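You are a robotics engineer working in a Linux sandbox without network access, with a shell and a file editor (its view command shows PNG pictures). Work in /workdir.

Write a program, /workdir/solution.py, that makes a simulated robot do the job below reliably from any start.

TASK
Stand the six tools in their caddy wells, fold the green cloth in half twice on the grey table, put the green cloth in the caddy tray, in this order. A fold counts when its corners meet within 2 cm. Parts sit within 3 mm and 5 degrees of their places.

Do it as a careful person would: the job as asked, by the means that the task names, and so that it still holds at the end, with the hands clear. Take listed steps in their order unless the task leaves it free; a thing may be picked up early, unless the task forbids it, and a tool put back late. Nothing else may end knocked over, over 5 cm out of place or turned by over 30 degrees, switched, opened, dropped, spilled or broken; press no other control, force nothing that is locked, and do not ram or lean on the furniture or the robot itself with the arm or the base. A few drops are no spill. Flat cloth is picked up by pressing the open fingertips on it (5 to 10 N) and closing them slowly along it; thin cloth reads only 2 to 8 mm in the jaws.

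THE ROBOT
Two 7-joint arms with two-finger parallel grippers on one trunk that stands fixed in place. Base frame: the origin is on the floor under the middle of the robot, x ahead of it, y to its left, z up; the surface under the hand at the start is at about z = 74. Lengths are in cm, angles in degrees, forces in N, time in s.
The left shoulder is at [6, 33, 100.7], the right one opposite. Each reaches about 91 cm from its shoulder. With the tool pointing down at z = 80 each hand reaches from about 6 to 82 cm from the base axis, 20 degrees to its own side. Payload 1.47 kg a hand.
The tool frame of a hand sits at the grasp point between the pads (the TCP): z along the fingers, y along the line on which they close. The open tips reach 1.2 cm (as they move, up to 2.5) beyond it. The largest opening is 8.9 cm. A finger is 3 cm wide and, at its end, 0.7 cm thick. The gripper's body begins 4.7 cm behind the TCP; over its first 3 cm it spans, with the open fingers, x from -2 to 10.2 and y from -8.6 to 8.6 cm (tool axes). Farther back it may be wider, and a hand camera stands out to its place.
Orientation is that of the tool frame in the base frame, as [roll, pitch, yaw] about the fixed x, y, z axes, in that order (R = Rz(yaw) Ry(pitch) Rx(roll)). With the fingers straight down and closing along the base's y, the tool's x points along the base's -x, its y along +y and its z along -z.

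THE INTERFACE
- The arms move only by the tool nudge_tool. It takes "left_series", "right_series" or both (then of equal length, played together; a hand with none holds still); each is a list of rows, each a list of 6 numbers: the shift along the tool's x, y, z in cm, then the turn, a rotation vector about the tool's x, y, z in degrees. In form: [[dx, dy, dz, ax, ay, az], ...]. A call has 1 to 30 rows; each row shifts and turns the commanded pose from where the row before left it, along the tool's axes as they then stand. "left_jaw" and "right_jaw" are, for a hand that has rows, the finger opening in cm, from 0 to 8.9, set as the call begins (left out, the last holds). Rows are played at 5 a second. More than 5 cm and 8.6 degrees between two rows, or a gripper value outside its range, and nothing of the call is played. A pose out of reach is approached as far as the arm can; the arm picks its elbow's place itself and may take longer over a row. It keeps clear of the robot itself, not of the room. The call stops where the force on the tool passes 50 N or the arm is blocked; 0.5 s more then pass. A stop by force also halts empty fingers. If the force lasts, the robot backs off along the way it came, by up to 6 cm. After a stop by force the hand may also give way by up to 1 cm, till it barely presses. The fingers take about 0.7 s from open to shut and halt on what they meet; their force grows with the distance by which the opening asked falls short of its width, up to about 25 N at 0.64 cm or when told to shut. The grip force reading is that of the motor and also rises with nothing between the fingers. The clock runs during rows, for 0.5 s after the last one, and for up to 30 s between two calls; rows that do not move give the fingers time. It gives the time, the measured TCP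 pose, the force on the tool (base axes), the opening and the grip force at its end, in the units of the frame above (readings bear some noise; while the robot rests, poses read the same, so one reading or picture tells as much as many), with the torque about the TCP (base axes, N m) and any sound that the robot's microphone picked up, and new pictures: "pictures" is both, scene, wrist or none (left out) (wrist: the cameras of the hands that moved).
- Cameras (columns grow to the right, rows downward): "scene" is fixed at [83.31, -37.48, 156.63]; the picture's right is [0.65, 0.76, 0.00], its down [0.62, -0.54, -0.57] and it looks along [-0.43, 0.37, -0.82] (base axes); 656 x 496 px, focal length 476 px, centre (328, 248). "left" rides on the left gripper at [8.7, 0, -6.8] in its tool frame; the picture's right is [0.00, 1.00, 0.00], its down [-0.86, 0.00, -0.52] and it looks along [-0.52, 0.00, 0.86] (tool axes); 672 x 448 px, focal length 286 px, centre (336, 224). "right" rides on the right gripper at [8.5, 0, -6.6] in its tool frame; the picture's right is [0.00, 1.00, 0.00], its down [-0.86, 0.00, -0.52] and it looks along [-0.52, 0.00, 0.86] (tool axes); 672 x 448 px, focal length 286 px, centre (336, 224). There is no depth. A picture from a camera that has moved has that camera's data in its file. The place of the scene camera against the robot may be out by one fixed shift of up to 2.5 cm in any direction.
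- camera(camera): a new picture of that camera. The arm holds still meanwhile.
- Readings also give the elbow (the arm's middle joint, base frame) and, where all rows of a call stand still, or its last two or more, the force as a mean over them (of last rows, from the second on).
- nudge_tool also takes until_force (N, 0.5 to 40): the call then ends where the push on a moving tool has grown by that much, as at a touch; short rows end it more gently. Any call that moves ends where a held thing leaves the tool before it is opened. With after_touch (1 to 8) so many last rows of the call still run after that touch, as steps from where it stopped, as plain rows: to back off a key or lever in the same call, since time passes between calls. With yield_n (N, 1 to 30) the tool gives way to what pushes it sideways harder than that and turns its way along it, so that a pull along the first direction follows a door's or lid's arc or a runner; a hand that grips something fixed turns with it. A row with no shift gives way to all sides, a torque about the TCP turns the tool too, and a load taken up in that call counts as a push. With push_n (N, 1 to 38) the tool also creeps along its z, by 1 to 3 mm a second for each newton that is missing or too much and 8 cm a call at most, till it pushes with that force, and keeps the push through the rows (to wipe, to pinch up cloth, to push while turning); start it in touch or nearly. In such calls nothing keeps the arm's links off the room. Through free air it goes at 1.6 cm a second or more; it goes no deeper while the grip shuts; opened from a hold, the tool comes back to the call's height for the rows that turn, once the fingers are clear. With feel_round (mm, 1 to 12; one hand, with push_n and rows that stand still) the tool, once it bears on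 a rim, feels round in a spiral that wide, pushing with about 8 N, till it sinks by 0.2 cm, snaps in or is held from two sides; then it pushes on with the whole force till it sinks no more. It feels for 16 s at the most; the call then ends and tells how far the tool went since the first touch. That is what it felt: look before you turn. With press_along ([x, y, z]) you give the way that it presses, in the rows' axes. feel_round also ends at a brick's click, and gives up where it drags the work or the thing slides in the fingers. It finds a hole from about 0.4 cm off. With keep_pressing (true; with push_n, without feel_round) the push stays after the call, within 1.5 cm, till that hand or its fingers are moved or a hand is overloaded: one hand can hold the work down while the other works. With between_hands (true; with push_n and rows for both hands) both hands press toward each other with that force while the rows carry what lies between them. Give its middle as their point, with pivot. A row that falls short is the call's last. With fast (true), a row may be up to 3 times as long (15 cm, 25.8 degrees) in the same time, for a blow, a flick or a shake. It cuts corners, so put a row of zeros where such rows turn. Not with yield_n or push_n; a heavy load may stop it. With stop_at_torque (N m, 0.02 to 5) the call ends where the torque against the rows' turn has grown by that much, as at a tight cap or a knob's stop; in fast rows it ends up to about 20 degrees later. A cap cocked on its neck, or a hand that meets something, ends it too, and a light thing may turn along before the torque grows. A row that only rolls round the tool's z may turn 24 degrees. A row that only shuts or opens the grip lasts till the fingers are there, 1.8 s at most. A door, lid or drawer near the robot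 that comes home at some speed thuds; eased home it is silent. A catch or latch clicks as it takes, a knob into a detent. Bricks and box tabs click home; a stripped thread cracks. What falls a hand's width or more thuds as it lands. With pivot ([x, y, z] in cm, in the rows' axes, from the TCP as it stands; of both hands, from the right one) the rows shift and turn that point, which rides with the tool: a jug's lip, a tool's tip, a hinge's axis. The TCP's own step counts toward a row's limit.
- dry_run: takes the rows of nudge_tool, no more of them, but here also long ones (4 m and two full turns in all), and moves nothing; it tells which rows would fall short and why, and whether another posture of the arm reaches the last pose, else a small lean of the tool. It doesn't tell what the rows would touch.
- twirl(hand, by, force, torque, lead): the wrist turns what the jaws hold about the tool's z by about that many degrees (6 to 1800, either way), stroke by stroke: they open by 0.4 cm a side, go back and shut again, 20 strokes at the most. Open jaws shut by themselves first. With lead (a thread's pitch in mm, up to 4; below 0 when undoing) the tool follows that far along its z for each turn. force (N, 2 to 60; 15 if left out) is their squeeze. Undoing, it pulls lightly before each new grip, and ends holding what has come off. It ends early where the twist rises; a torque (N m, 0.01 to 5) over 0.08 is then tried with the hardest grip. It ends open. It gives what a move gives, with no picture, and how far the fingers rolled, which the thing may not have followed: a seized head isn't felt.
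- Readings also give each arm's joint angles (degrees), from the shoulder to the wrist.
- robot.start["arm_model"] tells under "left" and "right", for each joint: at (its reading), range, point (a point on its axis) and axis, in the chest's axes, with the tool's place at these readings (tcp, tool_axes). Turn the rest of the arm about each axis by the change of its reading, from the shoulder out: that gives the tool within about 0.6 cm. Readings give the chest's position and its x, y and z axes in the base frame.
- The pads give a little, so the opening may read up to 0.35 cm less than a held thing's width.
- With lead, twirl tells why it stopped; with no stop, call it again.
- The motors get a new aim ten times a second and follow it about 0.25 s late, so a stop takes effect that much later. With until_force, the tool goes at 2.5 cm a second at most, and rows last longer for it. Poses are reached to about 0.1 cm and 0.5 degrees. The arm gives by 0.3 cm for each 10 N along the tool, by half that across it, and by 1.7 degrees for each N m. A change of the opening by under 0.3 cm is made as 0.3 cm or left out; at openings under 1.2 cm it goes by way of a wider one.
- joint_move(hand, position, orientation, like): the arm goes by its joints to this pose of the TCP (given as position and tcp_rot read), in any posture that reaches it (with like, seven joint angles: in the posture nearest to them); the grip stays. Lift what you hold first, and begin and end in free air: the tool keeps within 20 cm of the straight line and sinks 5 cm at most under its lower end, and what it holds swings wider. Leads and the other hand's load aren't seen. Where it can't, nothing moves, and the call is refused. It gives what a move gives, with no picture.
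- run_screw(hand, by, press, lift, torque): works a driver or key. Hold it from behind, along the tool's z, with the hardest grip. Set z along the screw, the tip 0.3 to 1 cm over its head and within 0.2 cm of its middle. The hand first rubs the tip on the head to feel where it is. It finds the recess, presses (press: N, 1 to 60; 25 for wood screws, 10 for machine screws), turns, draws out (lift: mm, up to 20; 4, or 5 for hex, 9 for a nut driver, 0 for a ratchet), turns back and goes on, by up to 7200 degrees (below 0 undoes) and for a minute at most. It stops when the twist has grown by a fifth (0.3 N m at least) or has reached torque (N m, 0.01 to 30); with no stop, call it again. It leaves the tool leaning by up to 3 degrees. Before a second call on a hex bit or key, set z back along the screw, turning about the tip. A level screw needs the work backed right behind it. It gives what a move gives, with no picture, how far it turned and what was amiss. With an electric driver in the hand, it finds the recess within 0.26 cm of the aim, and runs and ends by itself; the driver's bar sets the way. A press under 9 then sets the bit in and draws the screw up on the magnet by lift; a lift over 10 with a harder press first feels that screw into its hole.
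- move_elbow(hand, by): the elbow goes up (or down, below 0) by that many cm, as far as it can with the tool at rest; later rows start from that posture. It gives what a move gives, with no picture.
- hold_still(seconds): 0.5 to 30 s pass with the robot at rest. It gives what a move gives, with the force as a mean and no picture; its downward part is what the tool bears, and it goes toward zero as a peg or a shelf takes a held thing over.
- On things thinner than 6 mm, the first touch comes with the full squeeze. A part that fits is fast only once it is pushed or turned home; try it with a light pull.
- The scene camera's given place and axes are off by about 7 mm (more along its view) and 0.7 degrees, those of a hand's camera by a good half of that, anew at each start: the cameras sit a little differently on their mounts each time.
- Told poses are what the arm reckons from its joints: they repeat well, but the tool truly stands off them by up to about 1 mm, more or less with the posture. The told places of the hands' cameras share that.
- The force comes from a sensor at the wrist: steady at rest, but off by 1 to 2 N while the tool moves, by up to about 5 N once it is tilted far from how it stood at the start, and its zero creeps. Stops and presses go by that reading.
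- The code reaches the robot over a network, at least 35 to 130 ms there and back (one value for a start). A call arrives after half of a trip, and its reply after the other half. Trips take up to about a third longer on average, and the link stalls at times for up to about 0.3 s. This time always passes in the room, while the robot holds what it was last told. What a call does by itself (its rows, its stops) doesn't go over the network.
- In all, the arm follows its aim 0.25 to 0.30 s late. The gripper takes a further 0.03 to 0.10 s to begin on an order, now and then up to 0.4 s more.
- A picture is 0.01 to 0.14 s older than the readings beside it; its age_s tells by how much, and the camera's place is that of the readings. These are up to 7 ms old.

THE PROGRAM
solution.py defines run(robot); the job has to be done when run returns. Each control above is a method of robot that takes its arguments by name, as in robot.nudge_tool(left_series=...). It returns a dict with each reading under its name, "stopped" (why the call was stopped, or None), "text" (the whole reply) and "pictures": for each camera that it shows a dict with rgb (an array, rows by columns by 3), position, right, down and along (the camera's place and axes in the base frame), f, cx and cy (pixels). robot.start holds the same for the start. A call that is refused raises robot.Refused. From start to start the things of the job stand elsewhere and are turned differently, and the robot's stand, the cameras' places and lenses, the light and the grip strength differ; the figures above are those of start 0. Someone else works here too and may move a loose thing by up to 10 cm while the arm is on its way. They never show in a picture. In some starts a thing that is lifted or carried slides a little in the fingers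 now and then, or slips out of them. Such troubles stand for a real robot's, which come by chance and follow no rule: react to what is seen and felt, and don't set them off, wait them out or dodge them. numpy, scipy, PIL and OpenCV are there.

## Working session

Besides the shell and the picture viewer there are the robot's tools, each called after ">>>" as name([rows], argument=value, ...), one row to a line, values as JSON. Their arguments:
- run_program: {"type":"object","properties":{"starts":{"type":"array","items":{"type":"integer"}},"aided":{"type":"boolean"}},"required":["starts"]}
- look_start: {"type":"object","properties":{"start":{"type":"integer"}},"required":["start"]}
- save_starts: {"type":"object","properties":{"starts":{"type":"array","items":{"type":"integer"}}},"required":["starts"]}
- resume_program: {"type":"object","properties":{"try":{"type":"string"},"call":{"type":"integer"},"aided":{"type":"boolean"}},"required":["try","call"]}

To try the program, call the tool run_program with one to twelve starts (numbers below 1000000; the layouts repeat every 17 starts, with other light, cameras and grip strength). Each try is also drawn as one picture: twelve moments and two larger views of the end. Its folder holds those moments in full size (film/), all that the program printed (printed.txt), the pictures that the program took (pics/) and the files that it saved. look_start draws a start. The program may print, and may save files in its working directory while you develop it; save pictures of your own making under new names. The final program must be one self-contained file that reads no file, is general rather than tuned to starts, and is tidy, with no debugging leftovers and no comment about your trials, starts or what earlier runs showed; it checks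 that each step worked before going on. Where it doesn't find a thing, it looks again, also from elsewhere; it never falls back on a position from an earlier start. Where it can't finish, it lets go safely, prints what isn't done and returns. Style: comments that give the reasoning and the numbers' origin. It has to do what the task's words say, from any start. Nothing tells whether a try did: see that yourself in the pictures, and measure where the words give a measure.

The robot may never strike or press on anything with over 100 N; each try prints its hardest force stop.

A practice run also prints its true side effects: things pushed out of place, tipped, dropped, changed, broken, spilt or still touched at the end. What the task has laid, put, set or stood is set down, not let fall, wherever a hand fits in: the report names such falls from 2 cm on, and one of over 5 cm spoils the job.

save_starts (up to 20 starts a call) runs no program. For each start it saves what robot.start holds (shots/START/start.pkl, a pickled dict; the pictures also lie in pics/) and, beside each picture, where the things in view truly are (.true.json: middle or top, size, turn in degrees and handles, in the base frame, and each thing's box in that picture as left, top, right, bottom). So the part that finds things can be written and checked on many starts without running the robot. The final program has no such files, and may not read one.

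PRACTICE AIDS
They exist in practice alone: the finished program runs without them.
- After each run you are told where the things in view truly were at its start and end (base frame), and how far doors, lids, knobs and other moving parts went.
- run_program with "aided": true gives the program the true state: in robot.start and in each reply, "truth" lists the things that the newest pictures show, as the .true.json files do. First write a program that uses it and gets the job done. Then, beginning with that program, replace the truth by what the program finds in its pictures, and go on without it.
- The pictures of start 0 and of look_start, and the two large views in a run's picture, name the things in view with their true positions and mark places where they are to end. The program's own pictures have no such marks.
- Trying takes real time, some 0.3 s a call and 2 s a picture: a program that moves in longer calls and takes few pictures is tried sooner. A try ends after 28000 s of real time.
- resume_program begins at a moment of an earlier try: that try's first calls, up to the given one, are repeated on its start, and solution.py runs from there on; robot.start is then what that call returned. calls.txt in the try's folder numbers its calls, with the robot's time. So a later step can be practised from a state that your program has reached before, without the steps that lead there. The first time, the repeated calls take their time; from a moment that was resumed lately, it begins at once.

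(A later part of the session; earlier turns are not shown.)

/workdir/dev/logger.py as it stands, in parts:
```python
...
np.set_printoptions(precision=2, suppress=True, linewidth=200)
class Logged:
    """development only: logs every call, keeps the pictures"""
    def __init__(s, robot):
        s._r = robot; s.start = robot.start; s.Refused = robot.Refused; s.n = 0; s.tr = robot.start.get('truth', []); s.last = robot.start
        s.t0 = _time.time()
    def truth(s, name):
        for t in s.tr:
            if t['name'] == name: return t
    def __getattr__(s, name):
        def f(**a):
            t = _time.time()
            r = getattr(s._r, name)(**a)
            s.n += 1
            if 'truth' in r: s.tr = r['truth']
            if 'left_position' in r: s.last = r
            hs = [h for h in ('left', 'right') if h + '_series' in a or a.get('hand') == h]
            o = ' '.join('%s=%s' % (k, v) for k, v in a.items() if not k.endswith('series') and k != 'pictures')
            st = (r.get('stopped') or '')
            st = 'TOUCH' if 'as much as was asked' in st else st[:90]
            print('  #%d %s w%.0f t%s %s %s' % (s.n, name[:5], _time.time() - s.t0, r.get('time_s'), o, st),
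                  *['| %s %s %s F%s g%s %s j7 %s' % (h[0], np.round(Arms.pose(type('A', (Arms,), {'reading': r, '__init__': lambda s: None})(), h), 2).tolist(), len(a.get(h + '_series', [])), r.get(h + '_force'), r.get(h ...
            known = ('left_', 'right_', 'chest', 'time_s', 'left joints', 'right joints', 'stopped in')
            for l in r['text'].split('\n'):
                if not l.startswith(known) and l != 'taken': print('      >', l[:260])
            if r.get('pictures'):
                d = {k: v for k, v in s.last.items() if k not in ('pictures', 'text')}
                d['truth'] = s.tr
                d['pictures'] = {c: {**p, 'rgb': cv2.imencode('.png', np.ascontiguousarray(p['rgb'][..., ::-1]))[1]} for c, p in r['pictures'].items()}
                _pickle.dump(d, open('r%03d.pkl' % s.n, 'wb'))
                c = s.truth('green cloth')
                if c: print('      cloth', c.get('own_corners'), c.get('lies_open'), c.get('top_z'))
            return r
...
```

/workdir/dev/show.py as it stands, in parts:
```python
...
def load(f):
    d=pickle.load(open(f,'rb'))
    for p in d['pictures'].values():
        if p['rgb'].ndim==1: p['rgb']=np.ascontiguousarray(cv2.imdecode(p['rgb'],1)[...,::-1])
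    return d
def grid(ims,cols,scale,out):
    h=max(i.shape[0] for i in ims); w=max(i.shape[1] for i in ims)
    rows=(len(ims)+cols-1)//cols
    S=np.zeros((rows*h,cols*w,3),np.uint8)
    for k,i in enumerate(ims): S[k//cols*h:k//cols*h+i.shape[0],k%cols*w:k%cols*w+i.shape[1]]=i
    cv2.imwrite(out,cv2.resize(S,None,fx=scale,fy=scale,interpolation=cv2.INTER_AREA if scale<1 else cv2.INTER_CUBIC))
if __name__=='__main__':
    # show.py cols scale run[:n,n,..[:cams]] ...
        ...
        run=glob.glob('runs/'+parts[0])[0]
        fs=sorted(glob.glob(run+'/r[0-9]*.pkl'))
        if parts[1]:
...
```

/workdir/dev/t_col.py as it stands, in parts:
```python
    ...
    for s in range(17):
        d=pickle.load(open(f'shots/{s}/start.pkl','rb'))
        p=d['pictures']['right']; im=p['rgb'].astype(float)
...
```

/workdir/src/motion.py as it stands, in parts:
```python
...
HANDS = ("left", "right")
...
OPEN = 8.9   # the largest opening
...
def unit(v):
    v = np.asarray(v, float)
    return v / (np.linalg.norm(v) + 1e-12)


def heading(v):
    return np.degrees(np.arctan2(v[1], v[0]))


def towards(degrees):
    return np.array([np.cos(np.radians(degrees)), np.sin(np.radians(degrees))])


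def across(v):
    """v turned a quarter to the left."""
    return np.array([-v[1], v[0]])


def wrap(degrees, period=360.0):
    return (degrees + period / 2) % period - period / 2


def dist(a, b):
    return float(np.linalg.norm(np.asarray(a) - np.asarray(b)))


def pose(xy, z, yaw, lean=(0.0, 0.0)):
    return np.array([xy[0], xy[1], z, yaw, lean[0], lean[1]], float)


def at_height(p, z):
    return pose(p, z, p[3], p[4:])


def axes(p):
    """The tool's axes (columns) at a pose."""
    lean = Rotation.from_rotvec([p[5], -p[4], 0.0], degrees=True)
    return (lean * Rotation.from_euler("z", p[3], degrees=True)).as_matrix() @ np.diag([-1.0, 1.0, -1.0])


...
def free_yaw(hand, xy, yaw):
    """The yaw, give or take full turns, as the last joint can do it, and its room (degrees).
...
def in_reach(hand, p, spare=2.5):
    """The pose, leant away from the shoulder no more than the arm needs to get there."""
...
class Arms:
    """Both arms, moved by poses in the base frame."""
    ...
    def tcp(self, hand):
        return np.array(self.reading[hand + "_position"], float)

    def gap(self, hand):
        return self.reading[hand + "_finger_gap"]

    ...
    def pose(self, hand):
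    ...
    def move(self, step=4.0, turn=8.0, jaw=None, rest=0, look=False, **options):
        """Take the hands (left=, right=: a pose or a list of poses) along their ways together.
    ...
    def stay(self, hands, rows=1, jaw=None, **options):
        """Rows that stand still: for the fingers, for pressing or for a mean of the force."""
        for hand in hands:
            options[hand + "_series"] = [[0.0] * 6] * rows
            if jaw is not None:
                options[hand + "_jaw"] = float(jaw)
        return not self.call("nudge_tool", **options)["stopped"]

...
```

View /workdir/viz/a.png

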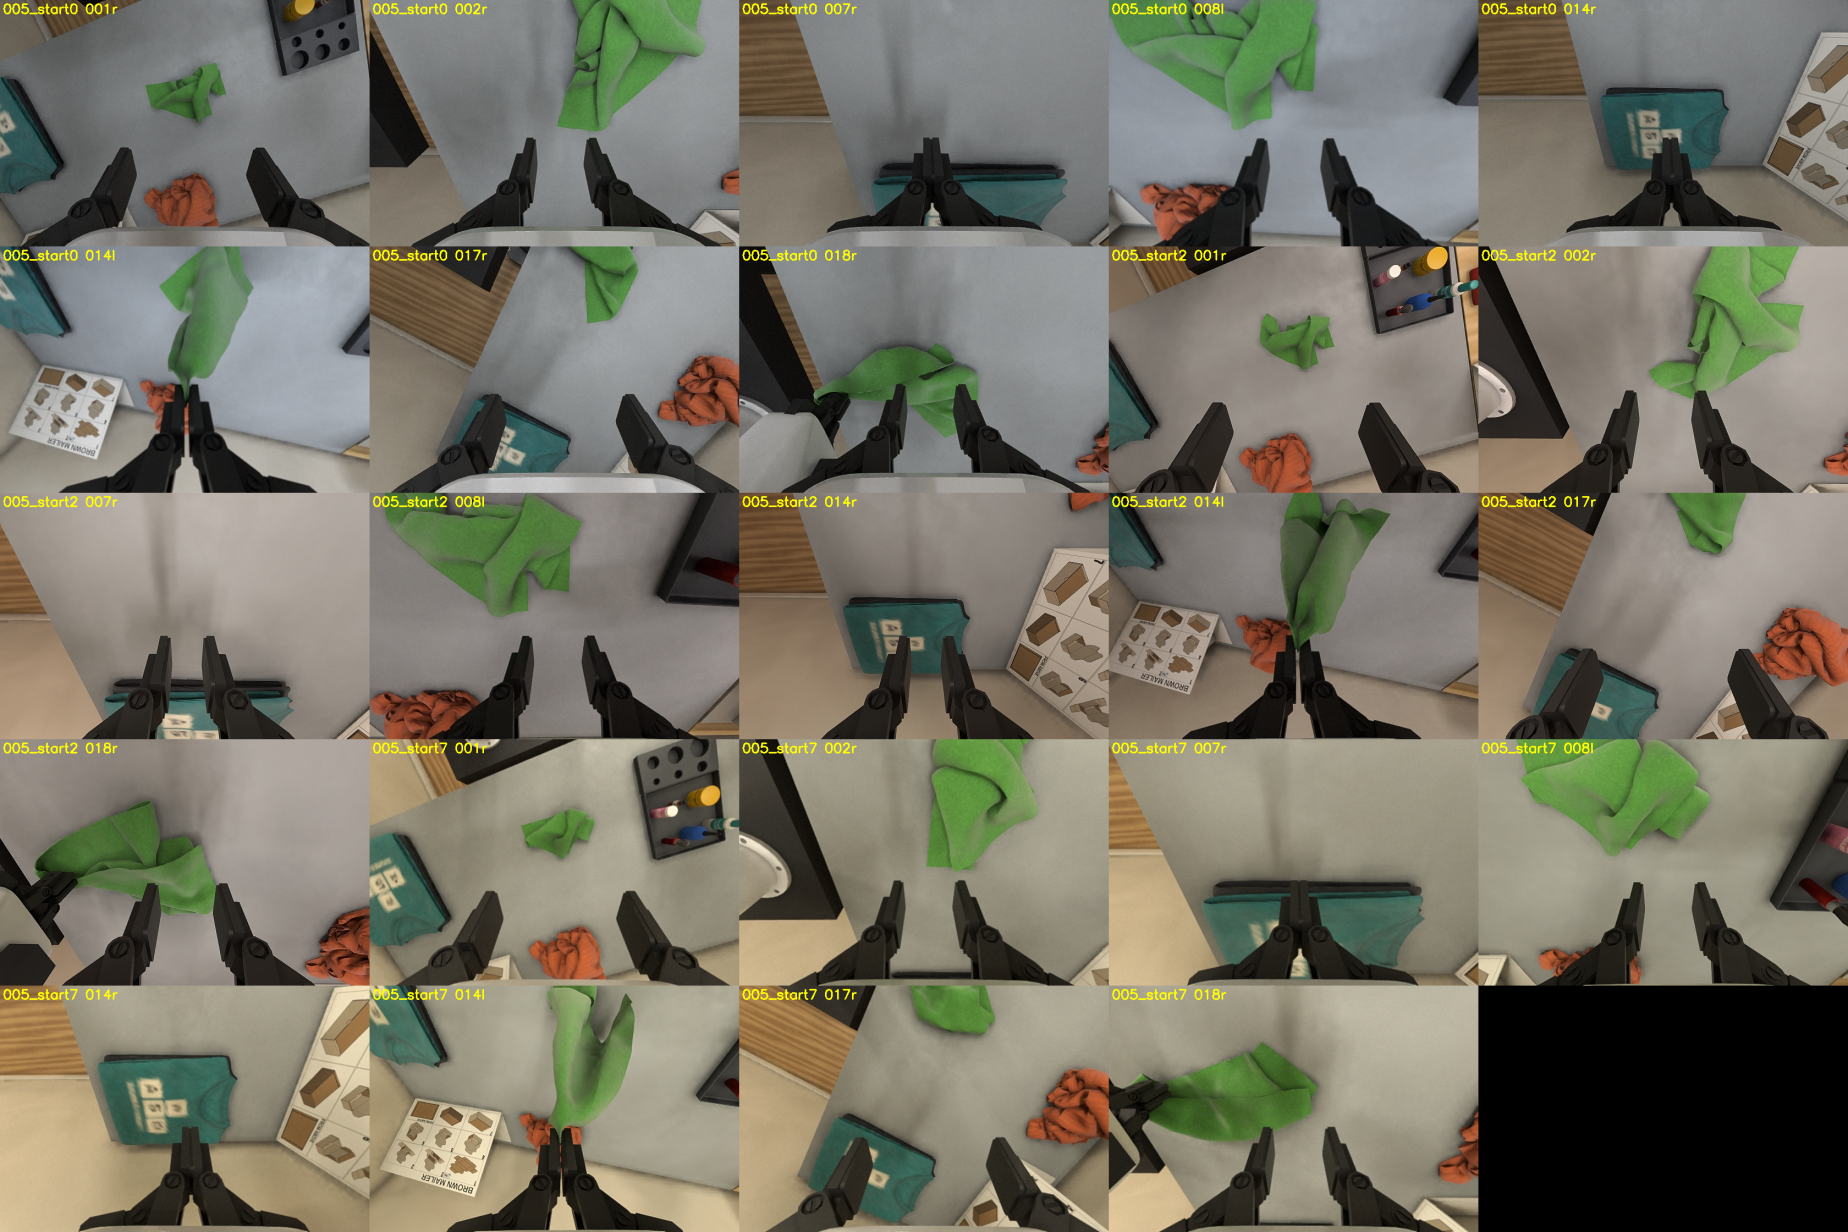

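```bash
cd /workdir; cat > src/view.py <<'E'


# ---------------------------------------------------------------------------
# Pictures
# ---------------------------------------------------------------------------

class View:
    """One picture of a hand camera, balanced so that the grey table reads (1, 1, 1)."""

    def __init__(self, picture):
        self.origin = np.array(picture["position"], float)
        self.axes = np.column_stack([picture["right"], picture["down"], picture["along"]])
        self.focal = picture["f"]
        self.centre = np.array([picture["cx"], picture["cy"]]) - 0.5
        rgb = picture["rgb"].astype(np.float32)
        some = rgb[::4, ::4].reshape(-1, 3)
        grey = some[(np.ptp(some, axis=1) < 0.32 * some.max(axis=1)) & (some.max(axis=1) > 45)]
        level = np.percentile(grey[:, 1], 65)
        self.rgb = rgb / (np.median(grey / grey[:, 1:2], axis=0) * level)
        self.size = np.array(rgb.shape[1::-1])

    def pixels(self, points):
        local = (np.asarray(points) - self.origin) @ self.axes
        return self.centre + self.focal * local[..., :2] / np.maximum(local[..., 2:], 1e-3)

    def on_plane(self, pixels, z):
        """Where the pixels' rays meet the level z, as x, y."""
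        flat = (np.asarray(pixels, float) - self.centre) / self.focal
        rays = flat @ self.axes[:, :2].T + self.axes[:, 2]
        return self.origin[:2] + rays[..., :2] * (z - self.origin[2]) / np.minimum(rays[..., 2:], -1e-3)

    def inside(self, pixels, margin=2):
        return np.all((pixels >= margin) & (pixels <= self.size - 1 - margin), axis=-1)


def sample(image, pixels):
    """The image's values at (column, row) places of any shape."""
    flat = np.clip(pixels.reshape(-1, 2), -2, 4000).astype(np.float32)
    padded = np.zeros((-len(flat) % 1024 + len(flat), 2), np.float32)
    padded[:len(flat)] = flat
    values = cv2.remap(image, padded.reshape(-1, 1024, 2), None, cv2.INTER_LINEAR, borderMode=cv2.BORDER_REPLICATE)
    return values.reshape(-1, *image.shape[2:])[:len(flat)].reshape(pixels.shape[:-1] + image.shape[2:])
E
cat > src/cloth_see.py <<'E'


# ---------------------------------------------------------------------------
# Seeing the cloth
# ---------------------------------------------------------------------------

SPACING = 0.1  # cm between the points of an outline


def greenness(view):
    """About 0.33 on the cloth, 0.17 where it shines, and near 0 on grey and on teal."""
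    r, g, b = cv2.split(cv2.GaussianBlur(view.rgb, (0, 0), 0.8))
    return (g - np.maximum(r, b)) / (g + 0.12)


def fit_line(points):
    middle = points.mean(axis=0)
    direction = np.linalg.svd(points - middle, full_matrices=False)[2][0]
    return middle, direction * np.sign(direction @ (points[-1] - points[0]))


def crossing(a, u, b, v):
    return a + u * ((b - a) @ across(v)) / (u @ across(v))


class Corner:
    """A jutting point of the cloth's outline, with the two edges that run from it."""

    def __init__(self, outline, index):
        steps = np.arange(int(36 / SPACING))
        count = len(outline.points)
        lines, self.lengths, wobble = [], [], 0.0
        for way in (1, -1):
            arm = outline.points[(index + way * steps) % count]
            seen = outline.seen[(index + way * steps) % count]
            middle, direction = fit_line(arm[4:26])
            wobble = max(wobble, np.std((arm[4:26] - middle) @ across(direction)))
            lines.append((middle, direction))
            self.lengths.append(self._straight_length(arm, seen))
        self.edges = [direction for _, direction in lines]
        self.angle = np.degrees(np.arccos(np.clip(self.edges[0] @ self.edges[1], -1, 1)))
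        self.inward = unit(self.edges[0] + self.edges[1])
        self.point = outline.points[index]
        meeting = crossing(*lines[0], *lines[1]) if 25 < self.angle < 150 else self.point
        blunt = dist(meeting, self.point)
        if blunt < 0.5:
            self.point = meeting
        # A corner of the cloth itself that lies flat is square, sharp and straight-edged;
        # what a fold makes of the outline seldom is all three. Under 1 is a sure one.
        self.doubt = np.linalg.norm([(self.angle - 90) / 9, blunt / 0.55, wobble / 0.06])

    @staticmethod
    def _straight_length(arm, seen):
        """How far the outline runs on without a bend."""
        end = 10
        while end + 5 < len(arm) and seen[end:end + 5].all():
            chord = arm[end + 5] - arm[3]
            if np.abs((arm[3:end + 5] - arm[3]) @ across(unit(chord))).max() > 0.12 + 0.028 * np.linalg.norm(chord):
                break
            end += 5
        return dist(arm[end], arm[0])


class Outline:
    """The edge of the largest green patch in a view, as it lies on the level z."""

    def __init__(self, view, z):
        self.view, self.z = view, z
        self.green = greenness(view)
        fine = cv2.resize(self.green, None, fx=3, fy=3, interpolation=cv2.INTER_LINEAR) > 0.14
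        contours = cv2.findContours(fine.astype(np.uint8), cv2.RETR_EXTERNAL, cv2.CHAIN_APPROX_NONE)[0]
        self.area, self.corners, self.whole = 0.0, [], False
        if not contours or max(map(cv2.contourArea, contours)) < 9 * 300:
            return
        points = view.on_plane((max(contours, key=cv2.contourArea)[:, 0] - 1) / 3, z)
        points = ndimage.gaussian_filter1d(points, 2.0, axis=0, mode="wrap")
        run = np.r_[0, np.cumsum(np.linalg.norm(np.diff(points, axis=0), axis=1))]
        self.points = np.column_stack([np.interp(np.arange(0, run[-1], SPACING), run, c) for c in points.T])
        x, y = self.points.T
        self.area = (x @ np.roll(y, -1) - y @ np.roll(x, -1)) / 2
        if self.area < 0:
            self.points, self.area = self.points[::-1], -self.area
        self.middle = self.points.mean(axis=0)

        # The edge isn't the cloth's own at the picture's border or beside the black fingers.
        pixels = view.pixels(np.c_[self.points, np.full(len(self.points), z)])
        black = (cv2.blur(view.rgb.max(axis=2), (3, 3)) < 0.3) & (self.green < 0.1)
        black = cv2.morphologyEx(black.astype(np.uint8), cv2.MORPH_OPEN, np.ones((5, 5)))
        self.seen = view.inside(pixels) & (sample(cv2.dilate(black, np.ones((9, 9))), pixels) == 0)
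        self.whole = self.seen.mean() > 0.99

        ahead = np.roll(self.points, -12, axis=0) - self.points
        behind = self.points - np.roll(self.points, 12, axis=0)
        bend = wrap(heading(ahead.T) - heading(behind.T))
        clear = ndimage.minimum_filter1d(self.seen, 31, mode="wrap")
        peaks = (bend == ndimage.maximum_filter1d(bend, 21, mode="wrap")) & (bend > 35) & clear
        self.corners = [Corner(self, i) for i in np.flatnonzero(peaks)]

    def covers(self, points):
        """For each point on the table, whether the cloth lies there."""
        points = np.asarray(points, float)
        places = np.concatenate([points, np.full(points.shape[:-1] + (1,), self.z)], axis=-1)
        return sample(self.green, self.view.pixels(places)) > 0.14

    def corner_near(self, point, within):
        near = [c for c in self.corners if dist(c.point, point) < within]
        return min(near, key=lambda c: dist(c.point, point) + 0.3 * c.doubt, default=None)
E
cat > dev/t_out.py <<'E'
import sys, glob, json
sys.path.insert(0,'dev')
from show import load, grid
exec(open('src/motion.py').read()+open('src/view.py').read()+open('src/cloth_see.py').read())
def draw(p,truth,label,half=25,res=0.125,centre=None):
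    v=View(p); o=Outline(v,74.1)
    if not o.area: return np.zeros((int(2*half/res),)*2+(3,),np.uint8)
    m=o.middle if centre is None else centre
    xs=np.arange(half,-half,-res)
    X=np.stack(np.broadcast_arrays(m[0]+xs[:,None],m[1]+xs[None,:],74.1),-1)
    px=v.pixels(X); im=np.ascontiguousarray(np.clip(sample(v.rgb,px)*150,0,255).astype(np.uint8)[...,::-1]); im[~v.inside(px,0)]=0
    P=lambda q:(int(round((half-(q[1]-m[1]))/res)),int(round((half-(q[0]-m[0]))/res)))
    for q in o.points[~o.seen][::3]: cv2.circle(im,P(q),1,(0,0,255),-1)
    for t in truth or []:
        if t['name']=='green cloth':
            for q in t['own_corners']: cv2.circle(im,P(q),3,(255,0,255),1)
    for c in o.corners:
        if c.doubt<2:
            for e,l in zip(c.edges,c.lengths): cv2.line(im,P(c.point-c.inward*.5),P(c.point-c.inward*.5+e*l),(255,0,0),1)
        cv2.putText(im,'%.1f'%c.doubt,tuple(np.array(P(c.point-c.inward*2.5))+[-10,4]),0,0.42,(0,0,200) if c.doubt<1.2 else (0,0,0),1)
    cv2.putText(im,label+' A%.0f'%o.area,(3,14),0,0.5,(0,255,255),1)
    return im
if __name__=='__main__':
    cols,scale=int(sys.argv[1]),float(sys.argv[2]); ims=[]
    for a in sys.argv[3:]:
        if a=='shots':
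            import pickle
            for s in range(17):
                d=pickle.load(open(f'shots/{s}/start.pkl','rb'))
                ims.append(draw(d['pictures']['right'],json.load(open(f'shots/{s}/pics/000_right.true.json'))['things'],str(s),half=18))
            continue
        parts=a.split(':')+['','']
        for run in sorted(glob.glob('runs/'+parts[0])):
            fs=sorted(glob.glob(run+'/r[0-9]*.pkl'))
            if parts[1]:
                sel=set()
                for t in parts[1].split(','):
                    if t=='last': sel.add(int(fs[-1][-7:-4])); continue
                    lo,_,hi=t.partition('-'); sel|=set(range(int(lo),int(hi or lo)+1))
                fs=[f for f in fs if int(f[-7:-4]) in sel]
            for f in fs:
                d=load(f)
                for c,p in d['pictures'].items():
                    if c=='scene' or (parts[2] and c[0] not in parts[2]): continue
                    if 'h' in parts[2] and p['position'][2]<100: continue
                    ims.append(draw(p,d.get('truth'),run.split('/')[-1]+' '+f[-7:-4]+c[0]))
    grid(ims,cols,scale,'viz/a.png'); print(len(ims))
E
time python3 dev/t_out.py 6 1 shots
```

```text
17
real	0m1.298s
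user	0m1.071s
sys	0m0.193s
```

View /workdir/viz/a.png

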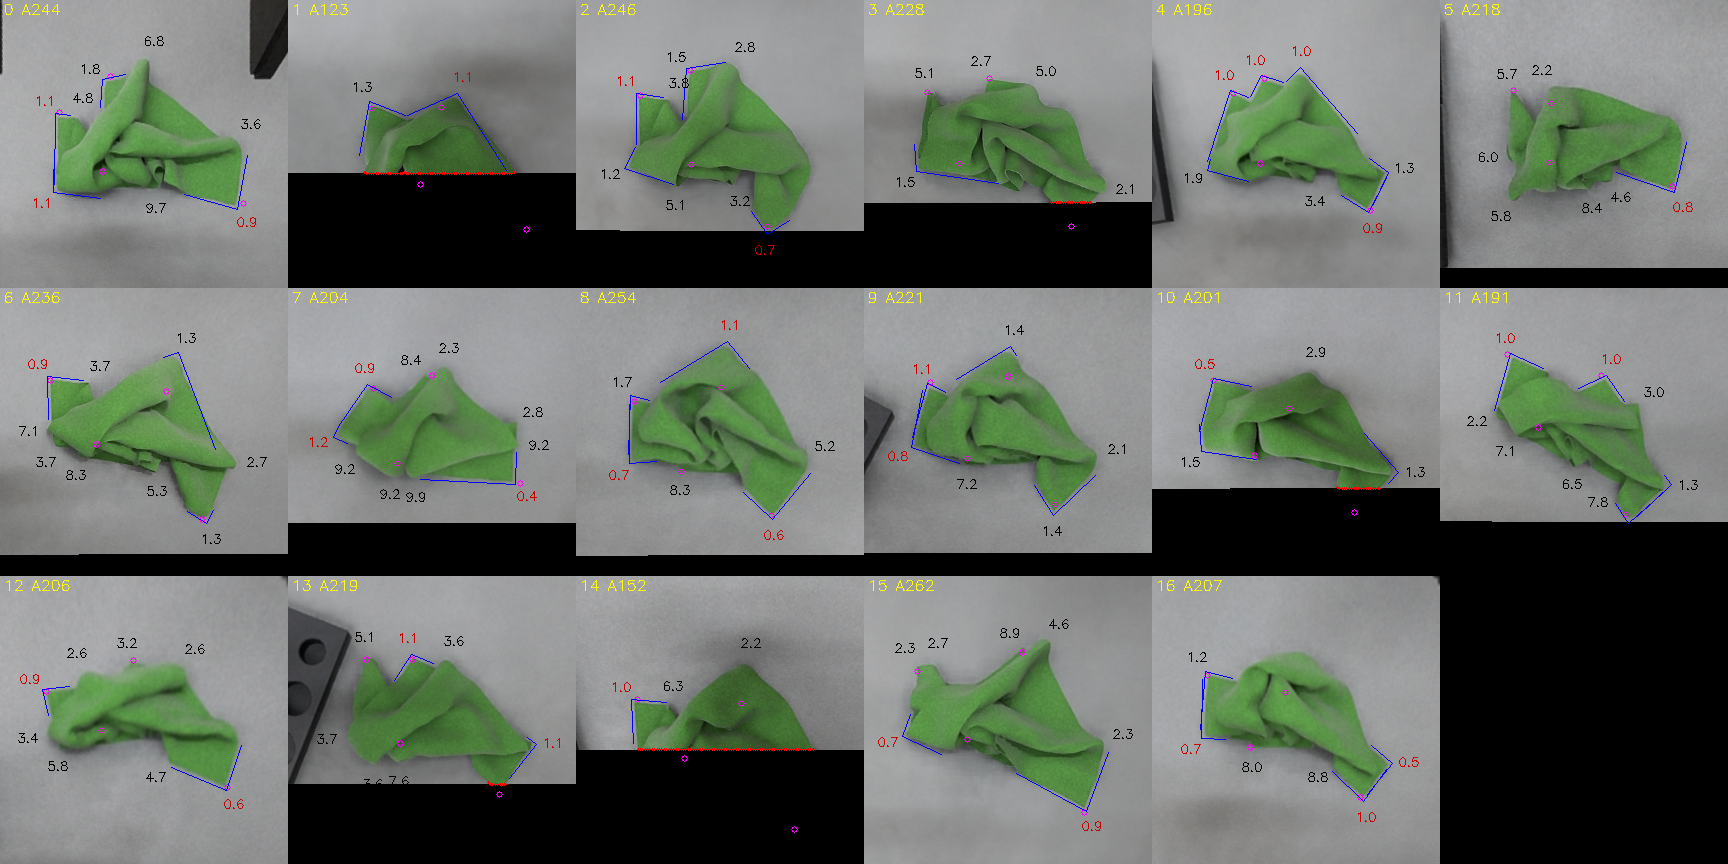

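```bash
cd /workdir; python3 - <<'E'
s=open('dev/logger.py').read()
s=s.replace("class Logged:","_logf = open('log.txt', 'w', buffering=1)\ndef log(*a): print(*a, file=_logf)\nclass Logged:").replace("print('  #","log('  #").replace("print('      ","log('      ").replace("'stopped in')","'stopped in', 'stops so far')")
open('dev/logger.py','w').write(s)
E
cat > dev/p4.py <<'E'

TABLE = 74.0; CLOTH = 31.2
class Lost(Exception): pass
class X:
    def __init__(s, robot):
        s.R = Logged(robot); s.A = Arms(s.R)
        cad = s.R.truth('cleaning caddy'); u = towards(cad['yaw'])
        ys = [cad['centre'][1] + a * 10.3 * u[1] + b * 15.3 * across(u)[1] for a in (1, -1) for b in (1, -1)]
        s.yl = min(min(ys) - 8, -14); s.xn = s.R.truth('grey table')['top'][0] - 39.5 + 4
        s.xn = max(s.xn, 26)
        log('work', s.yl, s.xn)
    def go(s, **k):
        if not s.A.move(**k) and 'until_force' not in k: raise Lost(s.A.reading['stopped'])
    def outline(s, h): return Outline(View(s.A.reading['pictures'][h]), TABLE + 0.1)
    def tc(s): return np.array(s.R.truth('green cloth')['own_corners'])
    def look(s, xy, park=False):
        A = s.A; r = A.pose('right')
        k = dict(right=[at_height(r, max(r[2], 88)), pose(np.array(xy) + [-3, 0], 112, -180, (20, 0))])
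        if park:
            l = A.pose('left'); k['left'] = [at_height(l, max(l[2], 92)), pose((32, s.yl + 18), 102, 60)]
        s.go(**k, jaw=OPEN, look=True)
        return s.outline('right')
    def yaw_for(s, h, xy, closing, want):
        opts = [free_yaw(h, xy, closing + 90 + k) for k in (0, 180)]
        return min(opts, key=lambda o: abs(o[0] - want) + 10 * max(0, 50 - o[1]))[0]
    def pinch(s, plans, opening, force=6):
        """plans: hand -> (corner, plan(corner) -> (xy, closing heading), wanted yaw)"""
        A = s.A; P = {}
        for h, (c, plan, want) in plans.items():
            xy, closing = plan(c); P[h] = pose(xy, TABLE + 8, s.yaw_for(h, xy, closing, want))
        s.go(**{h: [at_height(in_reach(h, p), 92), in_reach(h, p)] for h, p in P.items()}, jaw=opening, look=True)
        for h, (c, plan, want) in plans.items():
            c2 = s.outline(h).corner_near(c.point, 2.5)
            if c2 is None: log('NO CORNER close up', h, c.point); c2 = c
            log('corner', h, c.point, c2.point, round(c2.angle), np.round(c2.lengths, 1), round(c2.doubt, 2))
            xy, closing = plan(c2); P[h] = in_reach(h, pose(xy, TABLE + 1.2, s.yaw_for(h, xy, closing, P[h][3])))
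        s.go(**P)
        s.go(**{h: at_height(p, TABLE - 0.5) for h, p in P.items()}, step=0.45, until_force=3)
        A.stay(list(P), 2, push_n=force)
        if not A.stay(list(P), 1, jaw=0, push_n=force): raise Lost('stop in pinch')
        s.go(**{h: at_height(A.pose(h), TABLE + 1.5) for h in P}, jaw=0, step=1, look=True)
        for h in P:
            if A.gap(h) < 0.08: raise Lost('missed ' + h)
    def tip(s, o, direction):
        return max(o.corners, key=lambda c: c.point @ direction)
    def kite(s, start, direction, length, z_end):
        A = s.A; r = A.pose('right'); yaw = r[3]
        s.go(right=[at_height(r, 92), pose(start, TABLE + 46, yaw)], rest=3)
        s.go(right=[pose(start, TABLE + 41, yaw), pose(start + length * direction, z_end, yaw)], step=3)
    def stretch_lay(s, hang, yaws, xa, xb, z_end, upto):
        A = s.A; l, r = A.pose('left'), A.pose('right')
        d = np.clip(dist(l[:3], r[:3]) - 2, 19, upto - 6)
        yl = s.yl - 1.5
        s.go(left=[at_height(l, l[2] + 6), in_reach('left', pose((xa, yl), TABLE + hang + 4, yaws[0]))], right=[at_height(r, r[2] + 6), pose((xa, yl - d), TABLE + hang + 4, yaws[1])])
        s.go(right=pose((xa, yl - upto), TABLE + hang + 4, yaws[1]), step=0.5, until_force=2)
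        d = dist(A.pose('left')[:3], A.pose('right')[:3]); log('STRETCH', d); print('stretch %.1f' % d)
        d -= 0.5
        ts = np.linspace(0, 1, 4)
        way = [(xa + (xb - xa) * t, TABLE + hang + (z_end - hang) * t) for t in ts]
        s.go(left=[in_reach('left', pose((x, yl), z, yaws[0])) for x, z in way], right=[pose((x, yl - d), z, yaws[1]) for x, z in way], step=3, look=True)
    def report(s, what, o):
        C = s.tc(); t = s.R.truth('green cloth')
        print(what, 'area %.0f' % o.area, 'open', t['lies_open'], 'top', t['top_z'], 'sides', np.round([dist(C[i], C[i - 1]) for i in range(4)], 1), 'diag', np.round([dist(C[0], C[2]), dist(C[1], C[3])], 1))
        log('==', what, s.R.n)

def on_tip(c, depth=2.3): return c.point + depth * c.inward, heading(c.inward)
def on_edge(c):
    k = int(np.argmax(c.lengths)); u = c.edges[k]; n = across(u) * np.sign(across(u) @ c.inward)
    return c.point + np.clip(c.lengths[k] - 1.5, 5, 8) * u + 1.7 * n, heading(n)
def style_plan(style, edge):
    def plan(c):
        k = int(np.argmax([e @ edge for e in c.edges])); u, n = c.edges[k], c.edges[1 - k]
        if style == 0: return c.point + 2.0 * c.inward, heading(c.inward)
        if style == 1: return c.point + 1.5 * u + 1.2 * n, heading(n)
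        if style == 2: return c.point + 1.5 * u + 2.2 * n, heading(n)
        if style == 3: return c.point + 1.2 * u + 1.5 * n, heading(u)
    return plan

def run(robot):
    x = X(robot); A = x.A
    var = int(round(robot.start['left_position'][0] * 100)) % 4
    print('style', var)
    try:
        mid = np.array(x.R.truth('green cloth')['centre'][:2])
        o = x.look(mid, park=True)
        x.pinch({'right': (x.tip(o, unit([-0.2, -1])), on_tip, -180)}, 4)
        far = np.array([x.xn + 30, x.yl - 30]); u = unit([-1, 0.3])
        x.kite(far, u, 30, TABLE + 8)
        x.go(right=at_height(A.pose('right'), TABLE + 2))
        A.stay(['right'], 1, jaw=4)
        o = x.look(far + 12 * u); x.report('kite', o)
        x.pinch({'right': (x.tip(o, -u), on_edge, -150)}, 4)
        start = np.array([x.xn + 10, x.yl - 3]); u = unit([0.2, -1])
        x.kite(start, u, 33, TABLE + 10)
        x.go(left=in_reach('left', pose(start + [-4, -3], 94, 0)), look=True)
        o = x.outline('left')
        x.pinch({'left': (x.tip(o, -u), on_tip, 0)}, 4)
        x.stretch_lay(25, (A.pose('left')[3], A.pose('right')[3]), x.xn + 25, x.xn + 1, 2, 44)
        A.stay(['right'], 1, jaw=4)
        o = x.look((x.xn + 16, x.yl - 22)); x.report('triangle', o)
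        c = x.tip(o, np.array([1, 0])); log('apex', c.point, c.doubt, c.lengths, dist(c.point, A.pose('left')[:2]))
        x.pinch({'right': (c, on_tip, -90)}, 3.5)
        r = A.pose('right')
        x.stretch_lay(30, (A.pose('left')[3] + 30, r[3] - 0), x.xn + 31, x.xn + 1, 1.2, 34)
        A.stay(HANDS, 1, jaw=3.5)
        o = x.look((x.xn + 16, x.yl - 16), park=True); x.report('laid', o)
        for k in range(2):
            cl, cr = x.tip(o, unit([-1, 1])), x.tip(o, unit([-1, -1]))
            if max(cl.doubt, cr.doubt) > 1.3 or abs(dist(cl.point, cr.point) - CLOTH) > 1.5:
                log('near corners unclean', cl.doubt, cr.doubt)
            e = unit(cr.point - cl.point)
            if k == 0:
                cl, cr = x.tip(o, unit([1, 1])), x.tip(o, unit([1, -1])); e = unit(cr.point - cl.point)
                x.pinch({'left': (cl, style_plan(0, e), 45), 'right': (cr, style_plan(var, -e), -200)}, 3)
                ya = [A.pose(h)[3] for h in HANDS]
                x.stretch_lay(30, (ya[0] + 0, ya[1]), x.xn + 1, x.xn + 31, 1.0, 34)
            else:
                x.pinch({'left': (cl, style_plan(var, e), 70), 'right': (cr, style_plan(var, -e), -200)}, 3)
                ya = [A.pose(h)[3] for h in HANDS]
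                x.stretch_lay(30, ya, x.xn + 31, x.xn + 1, 1.0, 34)
            A.stay(HANDS, 1, jaw=3)
            o = x.look((x.xn + 16, x.yl - 16), park=True); x.report('relaid', o)
    except Lost as e:
        print('LOST', e, 'at', x.R.n)
E
cat src/motion.py src/view.py src/cloth_see.py dev/logger.py dev/p4.py > solution.py; python3 -c "
import pickle
for s in range(17): print(s, int(round(pickle.load(open(f'shots/{s}/start.pkl','rb'))['left_position'][0]*100))%4, end=' | ')"
```

```text
0 3 | 1 0 | 2 0 | 3 3 | 4 1 | 5 0 | 6 1 | 7 3 | 8 0 | 9 2 | 10 3 | 11 2 | 12 3 | 13 3 | 14 2 | 15 0 | 16 3 | 
```

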